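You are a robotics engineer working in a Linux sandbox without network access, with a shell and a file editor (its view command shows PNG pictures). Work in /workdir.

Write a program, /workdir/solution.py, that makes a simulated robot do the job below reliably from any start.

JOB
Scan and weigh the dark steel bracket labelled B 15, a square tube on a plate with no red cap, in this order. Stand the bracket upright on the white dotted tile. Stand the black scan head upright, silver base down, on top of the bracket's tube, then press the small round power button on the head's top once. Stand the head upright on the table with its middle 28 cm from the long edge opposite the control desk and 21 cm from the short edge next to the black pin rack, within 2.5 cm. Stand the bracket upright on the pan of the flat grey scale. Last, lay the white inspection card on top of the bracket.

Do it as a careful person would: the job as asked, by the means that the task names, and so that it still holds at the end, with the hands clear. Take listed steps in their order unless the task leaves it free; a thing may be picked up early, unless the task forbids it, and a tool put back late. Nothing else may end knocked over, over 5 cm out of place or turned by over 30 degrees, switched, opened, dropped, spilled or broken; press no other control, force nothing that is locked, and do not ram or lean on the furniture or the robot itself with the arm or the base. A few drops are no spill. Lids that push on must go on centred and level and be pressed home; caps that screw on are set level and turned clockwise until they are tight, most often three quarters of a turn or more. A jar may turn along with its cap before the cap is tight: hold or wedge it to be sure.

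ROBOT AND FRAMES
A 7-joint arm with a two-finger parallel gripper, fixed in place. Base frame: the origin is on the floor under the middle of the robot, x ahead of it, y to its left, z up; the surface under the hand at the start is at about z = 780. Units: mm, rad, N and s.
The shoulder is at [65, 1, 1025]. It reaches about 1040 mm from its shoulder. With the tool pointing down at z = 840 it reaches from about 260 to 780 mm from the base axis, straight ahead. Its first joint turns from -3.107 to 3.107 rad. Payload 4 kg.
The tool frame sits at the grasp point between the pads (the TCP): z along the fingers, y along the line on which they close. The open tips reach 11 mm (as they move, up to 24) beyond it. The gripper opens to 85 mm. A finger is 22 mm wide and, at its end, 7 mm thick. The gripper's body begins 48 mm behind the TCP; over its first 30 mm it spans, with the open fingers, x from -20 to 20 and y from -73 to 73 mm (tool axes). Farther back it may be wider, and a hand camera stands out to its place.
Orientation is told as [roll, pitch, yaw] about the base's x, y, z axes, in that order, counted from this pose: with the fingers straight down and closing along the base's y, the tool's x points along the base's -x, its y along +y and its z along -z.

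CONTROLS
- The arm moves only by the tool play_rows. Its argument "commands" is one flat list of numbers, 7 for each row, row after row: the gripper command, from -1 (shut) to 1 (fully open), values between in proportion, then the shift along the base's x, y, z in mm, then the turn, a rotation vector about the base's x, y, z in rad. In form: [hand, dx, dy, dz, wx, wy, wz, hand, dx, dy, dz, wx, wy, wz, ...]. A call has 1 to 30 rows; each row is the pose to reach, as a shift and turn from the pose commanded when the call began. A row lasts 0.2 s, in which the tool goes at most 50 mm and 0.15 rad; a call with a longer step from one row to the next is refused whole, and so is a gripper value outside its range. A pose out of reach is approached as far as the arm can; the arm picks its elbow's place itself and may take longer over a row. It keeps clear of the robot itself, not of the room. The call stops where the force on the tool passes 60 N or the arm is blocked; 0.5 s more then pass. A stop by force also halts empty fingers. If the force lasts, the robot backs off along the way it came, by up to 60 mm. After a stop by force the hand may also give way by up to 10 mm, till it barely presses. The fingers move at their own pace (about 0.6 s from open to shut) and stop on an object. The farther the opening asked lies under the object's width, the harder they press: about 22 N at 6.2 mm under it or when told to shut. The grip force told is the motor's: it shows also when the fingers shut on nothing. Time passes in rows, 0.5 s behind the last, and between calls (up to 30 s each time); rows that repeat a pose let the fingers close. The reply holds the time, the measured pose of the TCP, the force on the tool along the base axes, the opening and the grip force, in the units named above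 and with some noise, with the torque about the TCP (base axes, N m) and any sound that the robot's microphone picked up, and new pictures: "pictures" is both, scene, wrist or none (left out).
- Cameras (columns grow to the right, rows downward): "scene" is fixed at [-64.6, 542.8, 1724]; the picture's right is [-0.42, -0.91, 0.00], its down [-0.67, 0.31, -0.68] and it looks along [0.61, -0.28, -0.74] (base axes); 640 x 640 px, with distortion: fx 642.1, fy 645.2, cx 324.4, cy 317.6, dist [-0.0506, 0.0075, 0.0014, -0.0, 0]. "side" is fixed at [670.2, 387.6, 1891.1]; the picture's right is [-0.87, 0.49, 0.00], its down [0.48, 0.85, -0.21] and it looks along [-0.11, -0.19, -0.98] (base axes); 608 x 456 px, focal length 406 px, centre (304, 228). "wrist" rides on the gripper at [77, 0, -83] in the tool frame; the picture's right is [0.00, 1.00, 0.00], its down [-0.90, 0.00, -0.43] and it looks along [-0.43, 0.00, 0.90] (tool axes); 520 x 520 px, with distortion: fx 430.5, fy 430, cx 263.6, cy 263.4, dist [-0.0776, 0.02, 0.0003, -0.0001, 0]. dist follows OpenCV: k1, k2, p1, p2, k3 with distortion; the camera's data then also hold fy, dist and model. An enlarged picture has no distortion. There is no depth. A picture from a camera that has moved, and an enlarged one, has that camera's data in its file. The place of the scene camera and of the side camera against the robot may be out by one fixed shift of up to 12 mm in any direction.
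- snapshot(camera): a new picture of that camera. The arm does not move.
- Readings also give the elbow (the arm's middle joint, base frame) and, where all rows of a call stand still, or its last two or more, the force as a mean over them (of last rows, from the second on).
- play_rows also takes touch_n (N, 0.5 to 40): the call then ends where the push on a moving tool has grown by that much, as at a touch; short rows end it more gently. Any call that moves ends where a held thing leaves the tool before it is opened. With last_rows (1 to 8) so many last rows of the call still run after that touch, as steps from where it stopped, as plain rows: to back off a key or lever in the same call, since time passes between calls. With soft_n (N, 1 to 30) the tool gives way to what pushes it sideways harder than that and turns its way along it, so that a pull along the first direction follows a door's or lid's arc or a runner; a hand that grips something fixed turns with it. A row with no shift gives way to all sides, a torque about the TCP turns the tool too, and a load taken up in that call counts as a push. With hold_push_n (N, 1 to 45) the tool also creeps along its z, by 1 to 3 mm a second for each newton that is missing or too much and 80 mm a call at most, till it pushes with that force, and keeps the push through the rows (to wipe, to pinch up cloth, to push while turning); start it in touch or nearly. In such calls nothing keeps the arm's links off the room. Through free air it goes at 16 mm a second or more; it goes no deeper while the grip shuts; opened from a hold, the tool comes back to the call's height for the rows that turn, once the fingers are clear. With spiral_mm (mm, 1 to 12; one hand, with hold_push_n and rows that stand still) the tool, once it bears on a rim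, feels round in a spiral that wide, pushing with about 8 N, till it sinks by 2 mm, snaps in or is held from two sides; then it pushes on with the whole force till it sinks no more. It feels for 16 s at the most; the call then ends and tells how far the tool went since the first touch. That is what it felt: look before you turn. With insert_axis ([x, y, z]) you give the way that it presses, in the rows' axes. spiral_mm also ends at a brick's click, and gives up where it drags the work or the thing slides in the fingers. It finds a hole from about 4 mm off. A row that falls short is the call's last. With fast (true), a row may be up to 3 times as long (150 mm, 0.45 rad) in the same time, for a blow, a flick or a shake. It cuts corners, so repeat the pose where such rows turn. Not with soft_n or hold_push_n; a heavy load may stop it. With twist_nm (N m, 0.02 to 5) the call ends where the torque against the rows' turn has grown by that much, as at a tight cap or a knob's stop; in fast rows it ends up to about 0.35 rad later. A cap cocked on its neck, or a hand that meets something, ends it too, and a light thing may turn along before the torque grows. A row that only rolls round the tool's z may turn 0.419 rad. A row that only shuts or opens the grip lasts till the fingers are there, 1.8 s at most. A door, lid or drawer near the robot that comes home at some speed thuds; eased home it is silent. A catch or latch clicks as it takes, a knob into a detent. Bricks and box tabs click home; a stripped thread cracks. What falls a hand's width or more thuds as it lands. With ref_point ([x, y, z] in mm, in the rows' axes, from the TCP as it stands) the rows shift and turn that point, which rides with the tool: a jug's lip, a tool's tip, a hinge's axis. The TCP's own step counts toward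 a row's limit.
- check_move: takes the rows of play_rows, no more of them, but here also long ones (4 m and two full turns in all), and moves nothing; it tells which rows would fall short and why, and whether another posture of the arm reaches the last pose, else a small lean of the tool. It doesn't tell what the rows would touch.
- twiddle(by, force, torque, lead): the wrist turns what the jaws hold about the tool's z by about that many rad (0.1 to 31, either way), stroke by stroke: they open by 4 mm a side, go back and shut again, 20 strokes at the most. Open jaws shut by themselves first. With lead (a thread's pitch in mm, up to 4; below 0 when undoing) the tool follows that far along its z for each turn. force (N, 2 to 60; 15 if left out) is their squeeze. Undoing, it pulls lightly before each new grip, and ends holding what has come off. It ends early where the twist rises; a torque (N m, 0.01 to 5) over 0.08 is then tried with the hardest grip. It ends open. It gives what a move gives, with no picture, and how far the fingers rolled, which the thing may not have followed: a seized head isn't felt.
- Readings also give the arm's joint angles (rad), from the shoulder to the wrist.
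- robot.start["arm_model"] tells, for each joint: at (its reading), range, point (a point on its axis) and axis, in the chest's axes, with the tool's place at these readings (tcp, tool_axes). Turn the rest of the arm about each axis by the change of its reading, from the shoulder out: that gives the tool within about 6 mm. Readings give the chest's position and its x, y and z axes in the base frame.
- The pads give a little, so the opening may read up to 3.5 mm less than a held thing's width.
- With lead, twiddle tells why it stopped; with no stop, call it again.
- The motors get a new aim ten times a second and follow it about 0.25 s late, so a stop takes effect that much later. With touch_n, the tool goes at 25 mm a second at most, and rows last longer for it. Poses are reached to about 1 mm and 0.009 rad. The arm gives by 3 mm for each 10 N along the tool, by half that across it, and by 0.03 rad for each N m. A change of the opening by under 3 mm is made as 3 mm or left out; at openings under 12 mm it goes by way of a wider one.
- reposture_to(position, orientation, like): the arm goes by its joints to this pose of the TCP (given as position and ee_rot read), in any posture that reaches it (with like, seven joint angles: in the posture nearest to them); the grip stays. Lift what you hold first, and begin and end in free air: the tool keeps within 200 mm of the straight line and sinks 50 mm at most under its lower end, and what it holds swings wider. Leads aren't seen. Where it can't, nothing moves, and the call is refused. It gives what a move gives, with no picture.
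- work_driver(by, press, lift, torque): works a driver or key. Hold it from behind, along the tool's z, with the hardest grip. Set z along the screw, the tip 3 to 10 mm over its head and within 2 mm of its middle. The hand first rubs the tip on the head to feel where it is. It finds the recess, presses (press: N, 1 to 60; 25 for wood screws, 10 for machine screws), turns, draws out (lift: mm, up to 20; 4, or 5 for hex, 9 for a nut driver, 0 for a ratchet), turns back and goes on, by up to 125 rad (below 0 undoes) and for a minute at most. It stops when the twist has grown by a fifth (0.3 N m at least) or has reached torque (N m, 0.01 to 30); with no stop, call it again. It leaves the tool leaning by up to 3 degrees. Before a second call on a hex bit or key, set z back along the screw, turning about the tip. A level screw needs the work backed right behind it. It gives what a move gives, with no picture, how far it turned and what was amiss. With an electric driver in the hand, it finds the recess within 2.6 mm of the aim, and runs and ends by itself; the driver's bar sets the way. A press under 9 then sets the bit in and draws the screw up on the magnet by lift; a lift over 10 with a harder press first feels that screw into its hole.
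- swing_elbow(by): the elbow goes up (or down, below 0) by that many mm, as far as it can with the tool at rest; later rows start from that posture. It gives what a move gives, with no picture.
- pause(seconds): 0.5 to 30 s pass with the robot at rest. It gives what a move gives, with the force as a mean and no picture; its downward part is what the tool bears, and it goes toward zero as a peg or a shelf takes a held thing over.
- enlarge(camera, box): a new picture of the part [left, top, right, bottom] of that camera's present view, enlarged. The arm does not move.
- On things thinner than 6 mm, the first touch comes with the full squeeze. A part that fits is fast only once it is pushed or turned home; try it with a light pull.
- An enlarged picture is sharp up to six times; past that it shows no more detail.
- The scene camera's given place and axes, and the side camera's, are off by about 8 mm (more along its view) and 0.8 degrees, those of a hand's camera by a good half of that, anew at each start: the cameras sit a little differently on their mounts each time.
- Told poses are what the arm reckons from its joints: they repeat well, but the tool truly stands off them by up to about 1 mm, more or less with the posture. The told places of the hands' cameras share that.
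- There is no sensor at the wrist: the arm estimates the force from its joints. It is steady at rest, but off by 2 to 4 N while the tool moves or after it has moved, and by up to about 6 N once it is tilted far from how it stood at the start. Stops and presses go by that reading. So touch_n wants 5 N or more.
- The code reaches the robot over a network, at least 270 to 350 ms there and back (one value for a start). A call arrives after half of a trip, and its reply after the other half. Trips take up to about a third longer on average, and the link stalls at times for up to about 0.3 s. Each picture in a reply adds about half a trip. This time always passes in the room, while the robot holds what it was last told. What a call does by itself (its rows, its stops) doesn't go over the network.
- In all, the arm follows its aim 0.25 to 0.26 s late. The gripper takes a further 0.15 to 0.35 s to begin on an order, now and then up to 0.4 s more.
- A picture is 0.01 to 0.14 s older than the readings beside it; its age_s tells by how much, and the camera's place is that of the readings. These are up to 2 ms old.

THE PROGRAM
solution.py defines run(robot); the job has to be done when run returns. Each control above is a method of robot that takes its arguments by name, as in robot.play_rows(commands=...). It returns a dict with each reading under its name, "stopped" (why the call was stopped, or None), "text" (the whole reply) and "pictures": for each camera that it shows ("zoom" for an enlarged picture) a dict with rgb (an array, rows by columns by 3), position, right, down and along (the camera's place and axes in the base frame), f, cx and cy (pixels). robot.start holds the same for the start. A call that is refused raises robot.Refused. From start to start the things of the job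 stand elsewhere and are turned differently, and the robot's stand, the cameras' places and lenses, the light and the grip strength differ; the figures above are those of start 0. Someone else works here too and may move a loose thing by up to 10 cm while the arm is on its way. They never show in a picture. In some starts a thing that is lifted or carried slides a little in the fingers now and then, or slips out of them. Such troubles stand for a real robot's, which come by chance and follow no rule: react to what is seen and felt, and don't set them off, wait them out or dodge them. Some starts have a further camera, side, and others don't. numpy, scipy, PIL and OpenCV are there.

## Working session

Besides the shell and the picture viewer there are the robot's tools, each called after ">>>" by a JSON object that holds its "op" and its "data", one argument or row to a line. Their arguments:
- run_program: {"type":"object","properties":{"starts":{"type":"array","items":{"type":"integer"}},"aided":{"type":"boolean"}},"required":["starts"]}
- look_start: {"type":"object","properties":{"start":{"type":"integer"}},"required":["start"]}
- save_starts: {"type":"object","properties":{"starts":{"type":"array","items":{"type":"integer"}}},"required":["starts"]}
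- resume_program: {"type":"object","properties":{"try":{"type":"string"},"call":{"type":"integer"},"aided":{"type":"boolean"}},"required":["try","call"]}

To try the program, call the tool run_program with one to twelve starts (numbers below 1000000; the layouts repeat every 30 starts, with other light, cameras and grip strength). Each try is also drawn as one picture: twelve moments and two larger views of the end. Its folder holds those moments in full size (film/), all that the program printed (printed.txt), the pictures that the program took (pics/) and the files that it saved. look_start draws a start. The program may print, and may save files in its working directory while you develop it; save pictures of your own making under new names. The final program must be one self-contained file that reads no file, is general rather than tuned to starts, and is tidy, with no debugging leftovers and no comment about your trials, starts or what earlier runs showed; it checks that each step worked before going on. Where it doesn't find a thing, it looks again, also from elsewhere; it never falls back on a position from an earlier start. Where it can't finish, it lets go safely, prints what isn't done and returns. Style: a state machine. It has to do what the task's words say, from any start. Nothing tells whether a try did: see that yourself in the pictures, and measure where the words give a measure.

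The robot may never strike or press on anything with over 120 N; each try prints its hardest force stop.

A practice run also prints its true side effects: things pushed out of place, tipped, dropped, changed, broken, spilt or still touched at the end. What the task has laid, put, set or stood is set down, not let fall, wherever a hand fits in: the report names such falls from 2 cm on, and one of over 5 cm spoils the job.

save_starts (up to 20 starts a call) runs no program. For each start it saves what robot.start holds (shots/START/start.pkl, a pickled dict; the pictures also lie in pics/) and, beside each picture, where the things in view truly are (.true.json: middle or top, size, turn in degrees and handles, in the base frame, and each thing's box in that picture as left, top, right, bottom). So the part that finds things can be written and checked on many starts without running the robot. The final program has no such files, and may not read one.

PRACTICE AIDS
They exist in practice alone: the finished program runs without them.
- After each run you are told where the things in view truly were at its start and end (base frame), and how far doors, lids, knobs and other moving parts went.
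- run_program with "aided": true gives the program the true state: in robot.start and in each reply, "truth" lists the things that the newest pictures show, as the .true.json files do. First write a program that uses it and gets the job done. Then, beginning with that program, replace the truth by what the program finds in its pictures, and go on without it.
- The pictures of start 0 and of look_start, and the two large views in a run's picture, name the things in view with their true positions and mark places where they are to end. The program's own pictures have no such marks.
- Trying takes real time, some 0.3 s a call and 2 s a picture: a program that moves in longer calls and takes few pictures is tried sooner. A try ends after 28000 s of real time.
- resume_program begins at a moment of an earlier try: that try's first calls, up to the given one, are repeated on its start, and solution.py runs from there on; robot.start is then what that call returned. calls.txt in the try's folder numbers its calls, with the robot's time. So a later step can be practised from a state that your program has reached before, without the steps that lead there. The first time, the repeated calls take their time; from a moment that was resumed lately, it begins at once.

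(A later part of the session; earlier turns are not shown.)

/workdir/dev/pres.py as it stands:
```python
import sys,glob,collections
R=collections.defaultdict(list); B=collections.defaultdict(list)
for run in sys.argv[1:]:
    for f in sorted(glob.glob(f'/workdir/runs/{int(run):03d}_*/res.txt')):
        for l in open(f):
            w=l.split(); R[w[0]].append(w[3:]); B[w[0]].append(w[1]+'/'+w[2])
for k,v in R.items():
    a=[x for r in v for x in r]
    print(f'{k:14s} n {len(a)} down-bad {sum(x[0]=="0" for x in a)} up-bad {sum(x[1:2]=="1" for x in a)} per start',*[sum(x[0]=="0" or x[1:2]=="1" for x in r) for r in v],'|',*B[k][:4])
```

>>> {"op": "run_program", "data": {
  "starts": [7702,1213,1216,99,113,110,7701,7705,7706,4501],
  "aided": true
}}

```text
start 7702: the program ran to its end; ended at 796 s after 347 calls; force stops 0; side effects: none; picture: runs/044_start7702/film.png
truly, at the start (base frame, mm): welded bracket middle [435.0, -26.0, 815.0], turned -26.0 degrees; calibration tile middle [474.0, 317.0, 788.0], turned -125.0 degrees; black scan head middle [640.0, 188.0, 868.0], turned -90.0 degrees; scan head power button middle [659.0, 140.0, 923.0], slid to -0.0 (shut 0.0, open 2.0); welding table top top [665.0, 390.0, 780.0], turned 180.0 degrees; parts scale pan top [700.0, 409.0, 798.0], turned 180.0 degrees; index card middle [518.0, 528.0, 781.0], turned 44.0 degrees
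truly, at the end (base frame, mm): welded bracket middle [483.0, 314.0, 831.0], turned -22.0 degrees; calibration tile middle [475.0, 317.0, 788.0], turned -124.0 degrees; black scan head middle [475.0, 324.0, 954.0], turned -89.0 degrees; scan head power button middle [495.0, 275.0, 1009.0], slid to -0.0 (shut 0.0, open 2.0); welding table top top [665.0, 390.0, 780.0], turned 180.0 degrees; parts scale pan top [700.0, 409.0, 798.0], turned 180.0 degrees; index card middle [518.0, 528.0, 781.0], turned 44.0 degrees; pack catch lever middle [475.0, 334.0, 1050.0], turned to 0.0 degrees (shut 0.0, open 90.0); battery pack middle [474.0, 362.0, 1025.0], turned -89.0 degrees; parts scale middle [700.0, 427.0, 789.0], turned 180.0 degrees; parts scale tare button middle [645.0, 513.0, 799.0], slid to -0.0 (shut 0.0, open 2.0); emergency stop button middle [920.0, 335.0, 870.0], slid to 0.0 (shut 0.0, open 8.0)
truly, parts that move: scan head power button slides from 0 (shut) to 2 (open) mm: -0 at the start, -0 to 1.5 on the way, -0 at the end; pack catch lever turns from 0 (shut) to 90 (open) degrees: 0 at the start, 0 to 0 on the way, 0 at the end; parts scale tare button slides from 0 (shut) to 2 (open) mm: -0 at the start, -0 to -0 on the way, -0 at the end; emergency stop button slides from 0 (shut) to 8 (open) mm: 0 at the start, 0 to 0 on the way, 0 at the end; reset button slides from 0 (shut) to 4 (open) mm: -0 at the start, -0 to -0 on the way, -0 at the end; near clamp lever turns from 0 (shut) to 90 (open) degrees: 0 at the start, 0 to 0 on the way, 0 at the end; far clamp lever turns from 0 (shut) to 90 (open) degrees: 0 at the start, 0 to 0 on the way, 0 at the end; near clamp arm turns from 0 (shut) to 55 (open) degrees: -0.3 at the start, -0.3 to -0.3 on the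 way, -0.3 at the end
Could not stand the bracket on the tile: the bracket is not where it was seen.
The job is done.

start 1213: the program ran to its end; ended at 795 s after 355 calls; force stops 0; side effects: none; picture: runs/044_start1213/film.png
truly, at the start (base frame, mm): welded bracket middle [347.0, 203.0, 815.0], turned 170.0 degrees; calibration tile middle [510.0, 113.0, 788.0], turned 68.0 degrees; black scan head middle [734.0, -7.0, 868.0], turned -90.0 degrees; scan head power button middle [753.0, -56.0, 923.0], slid to -0.0 (shut 0.0, open 2.0); welding table top top [715.0, 390.0, 780.0], turned -180.0 degrees; parts scale pan top [750.0, 250.0, 798.0], turned -180.0 degrees; index card middle [537.0, 340.0, 781.0], turned 24.0 degrees
truly, at the end (base frame, mm): welded bracket middle [504.0, 113.0, 831.0], turned 171.0 degrees; calibration tile middle [511.0, 113.0, 788.0], turned 68.0 degrees; black scan head middle [513.0, 116.0, 954.0], turned -120.0 degrees; scan head power button middle [506.0, 64.0, 1009.0], slid to -0.0 (shut 0.0, open 2.0); welding table top top [715.0, 390.0, 780.0], turned -180.0 degrees; parts scale pan top [750.0, 250.0, 798.0], turned -180.0 degrees; index card middle [537.0, 340.0, 781.0], turned 24.0 degrees; pack catch lever middle [519.0, 125.0, 1050.0], turned to 0.0 degrees (shut 0.0, open 90.0); battery pack middle [532.0, 149.0, 1025.0], turned -120.0 degrees; large go gauge pin middle [855.0, -30.0, 817.0], turned -180.0 degrees; parts scale middle [750.0, 268.0, 789.0], turned -180.0 degrees; large no-go gauge pin middle [855.0, -83.0, 817.0], turned -160.0 degrees; medium go gauge pin middle [855.0, -137.0, 817.0], turned -140.0 degrees; parts scale tare button middle [695.0, 354.0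, 799.0], slid to -0.0 (shut 0.0, open 2.0)
truly, parts that move: scan head power button slides from 0 (shut) to 2 (open) mm: -0 at the start, -0 to 1.5 on the way, -0 at the end; pack catch lever turns from 0 (shut) to 90 (open) degrees: 0 at the start, 0 to 0 on the way, 0 at the end; parts scale tare button slides from 0 (shut) to 2 (open) mm: -0 at the start, -0 to -0 on the way, -0 at the end; near clamp arm turns from 0 (shut) to 55 (open) degrees: -0.3 at the start, -0.3 to -0.3 on the way, -0.3 at the end; emergency stop button slides from 0 (shut) to 8 (open) mm: 0 at the start, 0 to 0 on the way, 0 at the end; reset button slides from 0 (shut) to 4 (open) mm: -0 at the start, -0 to -0 on the way, -0 at the end; far clamp lever turns from 0 (shut) to 90 (open) degrees: 0 at the start, 0 to 0 on the way, 0 at the end
The job is done.

start 1216: the program ran to its end; ended at 751 s after 335 calls; force stops 0; side effects: none; picture: runs/044_start1216/film.png
truly, at the start (base frame, mm): welded bracket middle [323.0, 150.0, 815.0], turned -44.0 degrees; calibration tile middle [391.0, 413.0, 788.0], turned 153.0 degrees; black scan head middle [683.0, 108.0, 868.0], turned -90.0 degrees; scan head power button middle [702.0, 60.0, 923.0], slid to -0.0 (shut 0.0, open 2.0); welding table top top [665.0, 440.0, 780.0], turned 180.0 degrees; parts scale pan top [669.0, 362.0, 798.0], turned 180.0 degrees; index card middle [540.0, 579.0, 781.0], turned -65.0 degrees; pack catch lever middle [683.0, 119.0, 964.0], turned to 0.0 degrees (shut 0.0, open 90.0); battery pack middle [683.0, 146.0, 939.0], turned -90.0 degrees
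truly, at the end (base frame, mm): welded bracket middle [399.0, 408.0, 831.0], turned -43.0 degrees; calibration tile middle [392.0, 413.0, 788.0], turned 153.0 degrees; black scan head middle [385.0, 418.0, 954.0], turned -59.0 degrees; scan head power button middle [426.0, 386.0, 1009.0], slid to -0.0 (shut 0.0, open 2.0); welding table top top [665.0, 440.0, 780.0], turned 180.0 degrees; parts scale pan top [669.0, 362.0, 798.0], turned 180.0 degrees; index card middle [540.0, 579.0, 781.0], turned -65.0 degrees; pack catch lever middle [380.0, 427.0, 1050.0], turned to 0.0 degrees (shut 0.0, open 90.0); battery pack middle [366.0, 451.0, 1025.0], turned -59.0 degrees; parts scale tare button middle [614.0, 466.0, 799.0], slid to -0.0 (shut 0.0, open 2.0); parts scale middle [669.0, 380.0, 789.0], turned 180.0 degrees
truly, parts that move: scan head power button slides from 0 (shut) to 2 (open) mm: -0 at the start, -0 to 1.5 on the way, -0 at the end; pack catch lever turns from 0 (shut) to 90 (open) degrees: 0 at the start, 0 to 0 on the way, 0 at the end; parts scale tare button slides from 0 (shut) to 2 (open) mm: -0 at the start, -0 to -0 on the way, -0 at the end; emergency stop button slides from 0 (shut) to 8 (open) mm: 0 at the start, 0 to 0 on the way, 0 at the end; near clamp arm turns from 0 (shut) to 55 (open) degrees: -0.3 at the start, -0.3 to -0.3 on the way, -0.3 at the end; reset button slides from 0 (shut) to 4 (open) mm: -0 at the start, -0 to -0 on the way, -0 at the end; far clamp lever turns from 0 (shut) to 90 (open) degrees: 0 at the start, 0 to 0 on the way, 0 at the end; near clamp lever turns from 0 (shut) to 90 (open) degrees: 0 at the start, 0 to 0 on the way, 0 at the end
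The job is done.

start 99: the program ran to its end; ended at 769 s after 336 calls; force stops 0; side effects: none; picture: runs/044_start99/film.png
truly, at the start (base frame, mm): welded bracket middle [349.0, -174.0, 815.0], turned -166.0 degrees; calibration tile middle [439.0, 423.0, 788.0], turned 105.0 degrees; black scan head middle [662.0, 10.0, 868.0], turned -90.0 degrees; scan head power button middle [681.0, -38.0, 923.0], slid to -0.0 (shut 0.0, open 2.0); welding table top top [665.0, 390.0, 780.0], turned 180.0 degrees; parts scale pan top [700.0, 230.0, 798.0], turned 180.0 degrees; index card middle [543.0, 603.0, 781.0], turned 113.0 degrees; pack catch lever middle [662.0, 21.0, 964.0], turned to 0.0 degrees (shut 0.0, open 90.0); battery pack middle [662.0, 48.0, 939.0], turned -90.0 degrees
truly, at the end (base frame, mm): welded bracket middle [432.0, 421.0, 831.0], turned -166.0 degrees; calibration tile middle [440.0, 423.0, 788.0], turned 106.0 degrees; black scan head middle [437.0, 426.0, 954.0], turned -59.0 degrees; scan head power button middle [478.0, 394.0, 1009.0], slid to -0.0 (shut 0.0, open 2.0); welding table top top [665.0, 390.0, 780.0], turned 180.0 degrees; parts scale pan top [700.0, 230.0, 798.0], turned 180.0 degrees; index card middle [543.0, 603.0, 781.0], turned 113.0 degrees; pack catch lever middle [432.0, 436.0, 1050.0], turned to 0.0 degrees (shut 0.0, open 90.0); battery pack middle [418.0, 459.0, 1025.0], turned -59.0 degrees; parts scale tare button middle [645.0, 334.0, 799.0], slid to -0.0 (shut 0.0, open 2.0); parts scale middle [700.0, 248.0, 789.0], turned 180.0 degrees; marker pen middle [730.0, 568.0, 789.0], turned 180.0 degrees
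truly, parts that move: scan head power button slides from 0 (shut) to 2 (open) mm: -0 at the start, -0 to 1.5 on the way, -0 at the end; pack catch lever turns from 0 (shut) to 90 (open) degrees: 0 at the start, 0 to 0 on the way, 0 at the end; parts scale tare button slides from 0 (shut) to 2 (open) mm: -0 at the start, -0 to -0 on the way, -0 at the end; emergency stop button slides from 0 (shut) to 8 (open) mm: 0 at the start, 0 to 0 on the way, 0 at the end; near clamp arm turns from 0 (shut) to 55 (open) degrees: -0.3 at the start, -0.3 to -0.3 on the way, -0.3 at the end; reset button slides from 0 (shut) to 4 (open) mm: -0 at the start, -0 to -0 on the way, -0 at the end; near clamp lever turns from 0 (shut) to 90 (open) degrees: 0 at the start, 0 to 0 on the way, 0 at the end; far clamp lever turns from 0 (shut) to 90 (open) degrees: 0 at the start, 0 to 0 on the way, 0 at the end
The job is done.

start 113: the program ran to its end; ended at 787 s after 354 calls; force stops 0; side effects: none; picture: runs/044_start113/film.png
truly, at the start (base frame, mm): welded bracket middle [363.0, 22.0, 815.0], turned 114.0 degrees; calibration tile middle [551.0, 358.0, 788.0], turned -32.0 degrees; black scan head middle [753.0, 98.0, 868.0], turned -90.0 degrees; scan head power button middle [772.0, 50.0, 923.0], slid to -0.0 (shut 0.0, open 2.0); welding table top top [715.0, 440.0, 780.0], turned 180.0 degrees; parts scale pan top [750.0, 328.0, 798.0], turned 180.0 degrees; index card middle [654.0, 587.0, 781.0], turned 8.0 degrees; pack catch lever middle [753.0, 109.0, 964.0], turned to 0.0 degrees (shut 0.0, open 90.0); battery pack middle [753.0, 136.0, 939.0], turned -90.0 degrees
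truly, at the end (base frame, mm): welded bracket middle [549.0, 365.0, 831.0], turned 114.0 degrees; calibration tile middle [552.0, 358.0, 788.0], turned -32.0 degrees; black scan head middle [556.0, 364.0, 954.0], turned -120.0 degrees; scan head power button middle [548.0, 313.0, 1009.0], slid to -0.0 (shut 0.0, open 2.0); welding table top top [715.0, 440.0, 780.0], turned 180.0 degrees; parts scale pan top [750.0, 328.0, 798.0], turned 180.0 degrees; index card middle [654.0, 587.0, 781.0], turned 8.0 degrees; pack catch lever middle [562.0, 374.0, 1050.0], turned to 0.0 degrees (shut 0.0, open 90.0); battery pack middle [576.0, 397.0, 1025.0], turned -120.0 degrees; parts scale tare button middle [695.0, 432.0, 799.0], slid to -0.0 (shut 0.0, open 2.0); parts scale middle [750.0, 346.0, 789.0], turned 180.0 degrees; emergency stop button middle [970.0, 385.0, 870.0], slid to 0.0 (shut 0.0, open 8.0)
truly, parts that move: scan head power button slides from 0 (shut) to 2 (open) mm: -0 at the start, -0 to 1.5 on the way, -0 at the end; pack catch lever turns from 0 (shut) to 90 (open) degrees: 0 at the start, 0 to 0 on the way, 0 at the end; parts scale tare button slides from 0 (shut) to 2 (open) mm: -0 at the start, -0 to -0 on the way, -0 at the end; emergency stop button slides from 0 (shut) to 8 (open) mm: 0 at the start, 0 to 0 on the way, 0 at the end; near clamp arm turns from 0 (shut) to 55 (open) degrees: -0.3 at the start, -0.3 to -0.3 on the way, -0.3 at the end; reset button slides from 0 (shut) to 4 (open) mm: -0 at the start, -0 to -0 on the way, -0 at the end; far clamp lever turns from 0 (shut) to 90 (open) degrees: 0 at the start, 0 to 0 on the way, 0 at the end; near clamp lever turns from 0 (shut) to 90 (open) degrees: 0 at the start, 0 to 0 on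 the way, 0 at the end
The job is done.

start 110: the program ran to its end; ended at 823 s after 367 calls; force stops 0; side effects: none; picture: runs/044_start110/film.png
truly, at the start (base frame, mm): welded bracket middle [504.0, 135.0, 815.0], turned 19.0 degrees; calibration tile middle [508.0, 439.0, 788.0], turned -115.0 degrees; black scan head middle [773.0, -10.0, 868.0], turned -90.0 degrees; scan head power button middle [792.0, -58.0, 923.0], slid to -0.0 (shut 0.0, open 2.0); welding table top top [715.0, 340.0, 780.0], turned 180.0 degrees; parts scale pan top [698.0, 262.0, 798.0], turned 180.0 degrees; index card middle [566.0, 563.0, 781.0], turned 8.0 degrees
truly, at the end (base frame, mm): welded bracket middle [517.0, 439.0, 831.0], turned 4.0 degrees; calibration tile middle [509.0, 439.0, 788.0], turned -115.0 degrees; black scan head middle [509.0, 443.0, 954.0], turned -119.0 degrees; scan head power button middle [502.0, 392.0, 1009.0], slid to -0.0 (shut 0.0, open 2.0); welding table top top [715.0, 340.0, 780.0], turned 180.0 degrees; parts scale pan top [698.0, 262.0, 798.0], turned 180.0 degrees; index card middle [566.0, 563.0, 781.0], turned 8.0 degrees; pack catch lever middle [514.0, 453.0, 1050.0], turned to 0.0 degrees (shut 0.0, open 90.0); battery pack middle [528.0, 476.0, 1025.0], turned -119.0 degrees; parts scale tare button middle [643.0, 366.0, 799.0], slid to -0.0 (shut 0.0, open 2.0); parts scale middle [698.0, 280.0, 789.0], turned 180.0 degrees; marker pen middle [728.0, 600.0, 789.0], turned 180.0 degrees
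truly, parts that move: scan head power button slides from 0 (shut) to 2 (open) mm: -0 at the start, -0 to 1.5 on the way, -0 at the end; parts scale tare button slides from 0 (shut) to 2 (open) mm: -0 at the start, -0 to -0 on the way, -0 at the end; pack catch lever turns from 0 (shut) to 90 (open) degrees: 0 at the start, 0 to 0 on the way, 0 at the end; emergency stop button slides from 0 (shut) to 8 (open) mm: 0 at the start, 0 to 0 on the way, 0 at the end; reset button slides from 0 (shut) to 4 (open) mm: -0 at the start, -0 to -0 on the way, -0 at the end; hatch down button slides from 0 (shut) to 4 (open) mm: -0 at the start, -0 to -0 on the way, -0 at the end; near clamp arm turns from 0 (shut) to 55 (open) degrees: -0.3 at the start, -0.3 to -0.3 on the way, -0.3 at the end; far clamp lever turns from 0 (shut) to 90 (open) degrees: 0 at the start, 0 to 0 on the way, 0 at the end
Could not stand the bracket on the tile: the bracket is not where it was seen.
The job is done.

start 7701: the program ran to its end; ended at 804 s after 347 calls; force stops 0; side effects: none; picture: runs/044_start7701/film.png
truly, at the start (base frame, mm): welded bracket middle [432.0, -99.0, 815.0], turned -63.0 degrees; calibration tile middle [439.0, 190.0, 788.0], turned 108.0 degrees; black scan head middle [586.0, 5.0, 868.0], turned -90.0 degrees; scan head power button middle [605.0, -43.0, 923.0], slid to -0.0 (shut 0.0, open 2.0); welding table top top [615.0, 390.0, 780.0], turned 180.0 degrees; parts scale pan top [650.0, 224.0, 798.0], turned 180.0 degrees; index card middle [457.0, 472.0, 781.0], turned -158.0 degrees; pack catch lever middle [586.0, 16.0, 964.0], turned to 0.0 degrees (shut 0.0, open 90.0); battery pack middle [586.0, 43.0, 939.0],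 turned -90.0 degrees; parts scale tare button middle [595.0, 328.0, 799.0], slid to -0.0 (shut 0.0, open 2.0); parts scale middle [650.0, 242.0, 789.0], turned 180.0 degrees
truly, at the end (base frame, mm): welded bracket middle [447.0, 182.0, 831.0], turned -62.0 degrees; calibration tile middle [441.0, 190.0, 788.0], turned 108.0 degrees; black scan head middle [442.0, 194.0, 954.0], turned -89.0 degrees; scan head power button middle [462.0, 146.0, 1009.0], slid to -0.0 (shut 0.0, open 2.0); welding table top top [615.0, 390.0, 780.0], turned 180.0 degrees; parts scale pan top [650.0, 224.0, 798.0], turned 180.0 degrees; index card middle [457.0, 472.0, 781.0], turned -158.0 degrees; pack catch lever middle [442.0, 205.0, 1050.0], turned to 0.0 degrees (shut 0.0, open 90.0); battery pack middle [441.0, 232.0, 1025.0], turned -89.0 degrees; parts scale middle [650.0, 242.0, 789.0], turned 180.0 degrees; parts scale tare button middle [595.0, 328.0, 799.0], slid to -0.0 (shut 0.0, open 2.0); large go gauge pin middle [755.0, -30.0, 817.0], turned 180.0 degrees; large no-go gauge pin middle [755.0, -84.0, 817.0], turned -160.0 degrees; medium go gauge pin middle [755.0, -137.0, 817.0], turned -140.0 degrees
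truly, parts that move: scan head power button slides from 0 (shut) to 2 (open) mm: -0 at the start, -0 to 1.5 on the way, -0 at the end; pack catch lever turns from 0 (shut) to 90 (open) degrees: 0 at the start, 0 to 0 on the way, 0 at the end; parts scale tare button slides from 0 (shut) to 2 (open) mm: -0 at the start, -0 to -0 on the way, -0 at the end; hatch down button slides from 0 (shut) to 4 (open) mm: -0 at the start, -0 to -0 on the way, -0 at the end; hatch up button slides from 0 (shut) to 4 (open) mm: -0 at the start, -0 to -0 on the way, -0 at the end; extraction switch turns from 0 (shut) to 90 (open) degrees: 0 at the start, 0 to 0 on the way, 0 at the end; emergency stop button slides from 0 (shut) to 8 (open) mm: 0 at the start, 0 to 0 on the way, 0 at the end; reset button slides from 0 (shut) to 4 (open) mm: -0 at the start, -0 to -0 on the way, -0 at the end
The job is done.

start 7705: the program ran to its end; ended at 766 s after 338 calls; force stops 0; side effects: none; picture: runs/044_start7705/film.png
truly, at the start (base frame, mm): welded bracket middle [349.0, 55.0, 815.0], turned -105.0 degrees; calibration tile middle [341.0, 413.0, 788.0], turned -43.0 degrees; black scan head middle [648.0, 93.0, 868.0], turned -90.0 degrees; scan head power button middle [667.0, 45.0, 923.0], slid to -0.0 (shut 0.0, open 2.0); welding table top top [715.0, 390.0, 780.0], turned 180.0 degrees; parts scale pan top [718.0, 312.0, 798.0], turned 180.0 degrees; index card middle [657.0, 563.0, 781.0], turned -27.0 degrees; pack catch lever middle [648.0, 104.0, 964.0], turned to 0.0 degrees (shut 0.0, open 90.0); battery pack middle [648.0, 131.0, 939.0], turned -90.0 degrees
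truly, at the end (base frame, mm): welded bracket middle [342.0, 406.0, 831.0], turned -104.0 degrees; calibration tile middle [343.0, 414.0, 788.0], turned -42.0 degrees; black scan head middle [342.0, 422.0, 954.0], turned -88.0 degrees; scan head power button middle [363.0, 374.0, 1009.0], slid to -0.0 (shut 0.0, open 2.0); welding table top top [715.0, 390.0, 780.0], turned 180.0 degrees; parts scale pan top [718.0, 312.0, 798.0], turned 180.0 degrees; index card middle [657.0, 563.0, 781.0], turned -27.0 degrees; pack catch lever middle [342.0, 433.0, 1050.0], turned to 0.0 degrees (shut 0.0, open 90.0); battery pack middle [341.0, 460.0, 1025.0], turned -88.0 degrees; parts scale tare button middle [663.0, 416.0, 799.0], slid to -0.0 (shut 0.0, open 2.0); parts scale middle [718.0, 330.0, 789.0], turned 180.0 degrees
truly, parts that move: scan head power button slides from 0 (shut) to 2 (open) mm: -0 at the start, -0 to 1.5 on the way, -0 at the end; pack catch lever turns from 0 (shut) to 90 (open) degrees: 0 at the start, 0 to 0 on the way, 0 at the end; parts scale tare button slides from 0 (shut) to 2 (open) mm: -0 at the start, -0 to -0 on the way, -0 at the end; emergency stop button slides from 0 (shut) to 8 (open) mm: 0 at the start, 0 to 0 on the way, 0 at the end; reset button slides from 0 (shut) to 4 (open) mm: -0 at the start, -0 to -0 on the way, -0 at the end; hatch down button slides from 0 (shut) to 4 (open) mm: -0 at the start, -0 to -0 on the way, -0 at the end; hatch up button slides from 0 (shut) to 4 (open) mm: -0 at the start, -0 to -0 on the way, -0 at the end
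The job is done.

start 7706: the program ran to its end; ended at 819 s after 353 calls; force stops 0; side effects: none; picture: runs/044_start7706/film.png
truly, at the start (base frame, mm): welded bracket middle [482.0, 89.0, 815.0], turned 35.0 degrees; calibration tile middle [505.0, 537.0, 788.0], turned 110.0 degrees; black scan head middle [762.0, 145.0, 868.0], turned -90.0 degrees; scan head power button middle [781.0, 97.0, 923.0], slid to -0.0 (shut 0.0, open 2.0); welding table top top [715.0, 440.0, 780.0], turned 180.0 degrees; parts scale pan top [750.0, 450.0, 798.0], turned 180.0 degrees; index card middle [507.0, 360.0, 781.0], turned 177.0 degrees
truly, at the end (base frame, mm): welded bracket middle [515.0, 543.0, 831.0], turned 35.0 degrees; calibration tile middle [506.0, 537.0, 788.0], turned 110.0 degrees; black scan head middle [511.0, 547.0, 954.0], turned -119.0 degrees; scan head power button middle [504.0, 495.0, 1009.0], slid to -0.0 (shut 0.0, open 2.0); welding table top top [715.0, 440.0, 780.0], turned 180.0 degrees; parts scale pan top [750.0, 450.0, 798.0], turned 180.0 degrees; index card middle [507.0, 360.0, 781.0], turned 177.0 degrees; pack catch lever middle [517.0, 556.0, 1050.0], turned to 0.0 degrees (shut 0.0, open 90.0); battery pack middle [530.0, 580.0, 1025.0], turned -119.0 degrees; parts scale tare button middle [695.0, 554.0, 799.0], slid to -0.0 (shut 0.0, open 2.0); parts scale middle [750.0, 468.0, 789.0], turned 180.0 degrees
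truly, parts that move: scan head power button slides from 0 (shut) to 2 (open) mm: -0 at the start, -0 to 1.5 on the way, -0 at the end; parts scale tare button slides from 0 (shut) to 2 (open) mm: -0 at the start, -0 to -0 on the way, -0 at the end; pack catch lever turns from 0 (shut) to 90 (open) degrees: 0 at the start, 0 to 0 on the way, 0 at the end; emergency stop button slides from 0 (shut) to 8 (open) mm: 0 at the start, 0 to 0 on the way, 0 at the end; reset button slides from 0 (shut) to 4 (open) mm: -0 at the start, -0 to -0 on the way, -0 at the end; near clamp arm turns from 0 (shut) to 55 (open) degrees: -0.3 at the start, -0.3 to -0.3 on the way, -0.3 at the end; hatch down button slides from 0 (shut) to 4 (open) mm: -0 at the start, -0 to -0 on the way, -0 at the end; near clamp lever turns from 0 (shut) to 90 (open) degrees: 0 at the start, 0 to 0 on the way, 0 at the end
The job is done.

start 4501: the program ran to its end; ended at 831 s after 352 calls; force stops 0; side effects: none; picture: runs/044_start4501/film.png
truly, at the start (base frame, mm): welded bracket middle [344.0, 61.0, 815.0], turned -143.0 degrees; calibration tile middle [576.0, 48.0, 788.0], turned -163.0 degrees; black scan head middle [788.0, -83.0, 868.0], turned -90.0 degrees; scan head power button middle [807.0, -131.0, 923.0], slid to -0.0 (shut 0.0, open 2.0); welding table top top [665.0, 190.0, 780.0], turned 180.0 degrees; parts scale pan top [700.0, 242.0, 798.0], turned 180.0 degrees; index card middle [664.0, 489.0, 781.0], turned 32.0 degrees
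truly, at the end (base frame, mm): welded bracket middle [570.0, 43.0, 831.0], turned -143.0 degrees; calibration tile middle [577.0, 47.0, 788.0], turned -163.0 degrees; black scan head middle [578.0, 54.0, 954.0], turned -120.0 degrees; scan head power button middle [570.0, 2.0, 1009.0], slid to -0.0 (shut 0.0, open 2.0); welding table top top [665.0, 190.0, 780.0], turned 180.0 degrees; parts scale pan top [700.0, 242.0, 798.0], turned 180.0 degrees; index card middle [664.0, 489.0, 781.0], turned 32.0 degrees; pack catch lever middle [583.0, 63.0, 1050.0], turned to 0.0 degrees (shut 0.0, open 90.0); battery pack middle [596.0, 87.0, 1025.0], turned -120.0 degrees; large go gauge pin middle [805.0, -230.0, 817.0], turned 180.0 degrees; emergency stop button middle [920.0, 135.0, 870.0], slid to 0.0 (shut 0.0, open 8.0); parts scale middle [700.0, 260.0, 789.0], turned 180.0 degrees; large no-go gauge pin middle [805.0, -284.0, 817.0], turned -160.0 degrees; medium go gauge pin middle [805.0, -337.0, 817.0], turned -140.0 degrees
truly, parts that move: scan head power button slides from 0 (shut) to 2 (open) mm: -0 at the start, -0 to 1.5 on the way, -0 at the end; pack catch lever turns from 0 (shut) to 90 (open) degrees: 0 at the start, 0 to 0 on the way, 0 at the end; emergency stop button slides from 0 (shut) to 8 (open) mm: 0 at the start, 0 to 0 on the way, 0 at the end; parts scale tare button slides from 0 (shut) to 2 (open) mm: -0 at the start, -0 to -0 on the way, -0 at the end; reset button slides from 0 (shut) to 4 (open) mm: -0 at the start, -0 to -0 on the way, -0 at the end; hatch down button slides from 0 (shut) to 4 (open) mm: -0 at the start, -0 to -0 on the way, -0 at the end; near clamp arm turns from 0 (shut) to 55 (open) degrees: -0.3 at the start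, -0.3 to -0.3 on the way, -0.3 at the end; far clamp lever turns from 0 (shut) to 90 (open) degrees: 0 at the start, 0 to 0 on the way, 0 at the end
The job is done.
```

```bash
cd /workdir; cp dev/final_v3.py solution.py; python3 dev/pres.py 44;  grep -h "" runs/044_*/res.txt | cut -d' ' -f1-3 | sort | tr '\n' ';'
```

```text
edge30         n 160 down-bad 3 up-bad 0 per start 1 0 0 0 0 1 1 0 0 0 | -1.3/4 -1.0/5 -0.8/5 -0.3/8
corner28       n 160 down-bad 1 up-bad 0 per start 0 0 0 0 0 1 0 0 0 0 | -2.4/5 -1.8/6 -1.7/7 -0.9/7
corner15       n 160 down-bad 1 up-bad 0 per start 0 0 0 0 0 0 0 0 0 1 | -2.3/6 -1.8/6 -1.6/7 -1.0/8
open15         n 160 down-bad 109 up-bad 30 per start 15 9 9 16 9 16 0 6 13 16 | -6.1/7 -3.9/6 -2.6/6 -2.4/6
open28         n 160 down-bad 64 up-bad 11 per start 10 1 2 16 0 16 0 0 4 16 | -4.0/6 -3.3/6 -3.0/8 -2.2/7
corner15 -0.1 7;corner15 -1.0 8;corner15 -1.2 6;corner15 -1.6 7;corner15 -1.6 8;corner15 -1.8 6;corner15 -2.0 6;corner15 -2.3 6;corner15 -3.0 5;corner15 -3.7 4;corner28 -0.5 10;corner28 -0.9 7;corner28 -1.6 7;corner28 -1.6 9;corner28 -1.7 7;corner28 -1.8 6;corner28 -2.2 8;corner28 -2.4 5;corner28 -3.1 4;corner28 -4.9 6;edge30 -0.3 8;edge30 -0.8 5;edge30 -0.8 7;edge30 -1.0 5;edge30 -1.2 9;edge30 -1.3 4;edge30 -1.5 9;edge30 -2.2 4;edge30 -2.9 4;edge30 0.0 9;open15 -1.8 10;open15 -2.4 6;open15 -2.6 6;open15 -3.1 6;open15 -3.3 7;open15 -3.9 6;open15 -4.6 5;open15 -4.7 8;open15 -6.1 7;open15 -7.5 5;open28 -2.1 10;open28 -2.2 7;open28 -2.8 7;open28 -3.0 8;open28 -3.0 8;open28 -3.3 6;open28 -4.0 6;open28 -4.3 7;open28 -5.0 5;open28 -6.3 6;
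```

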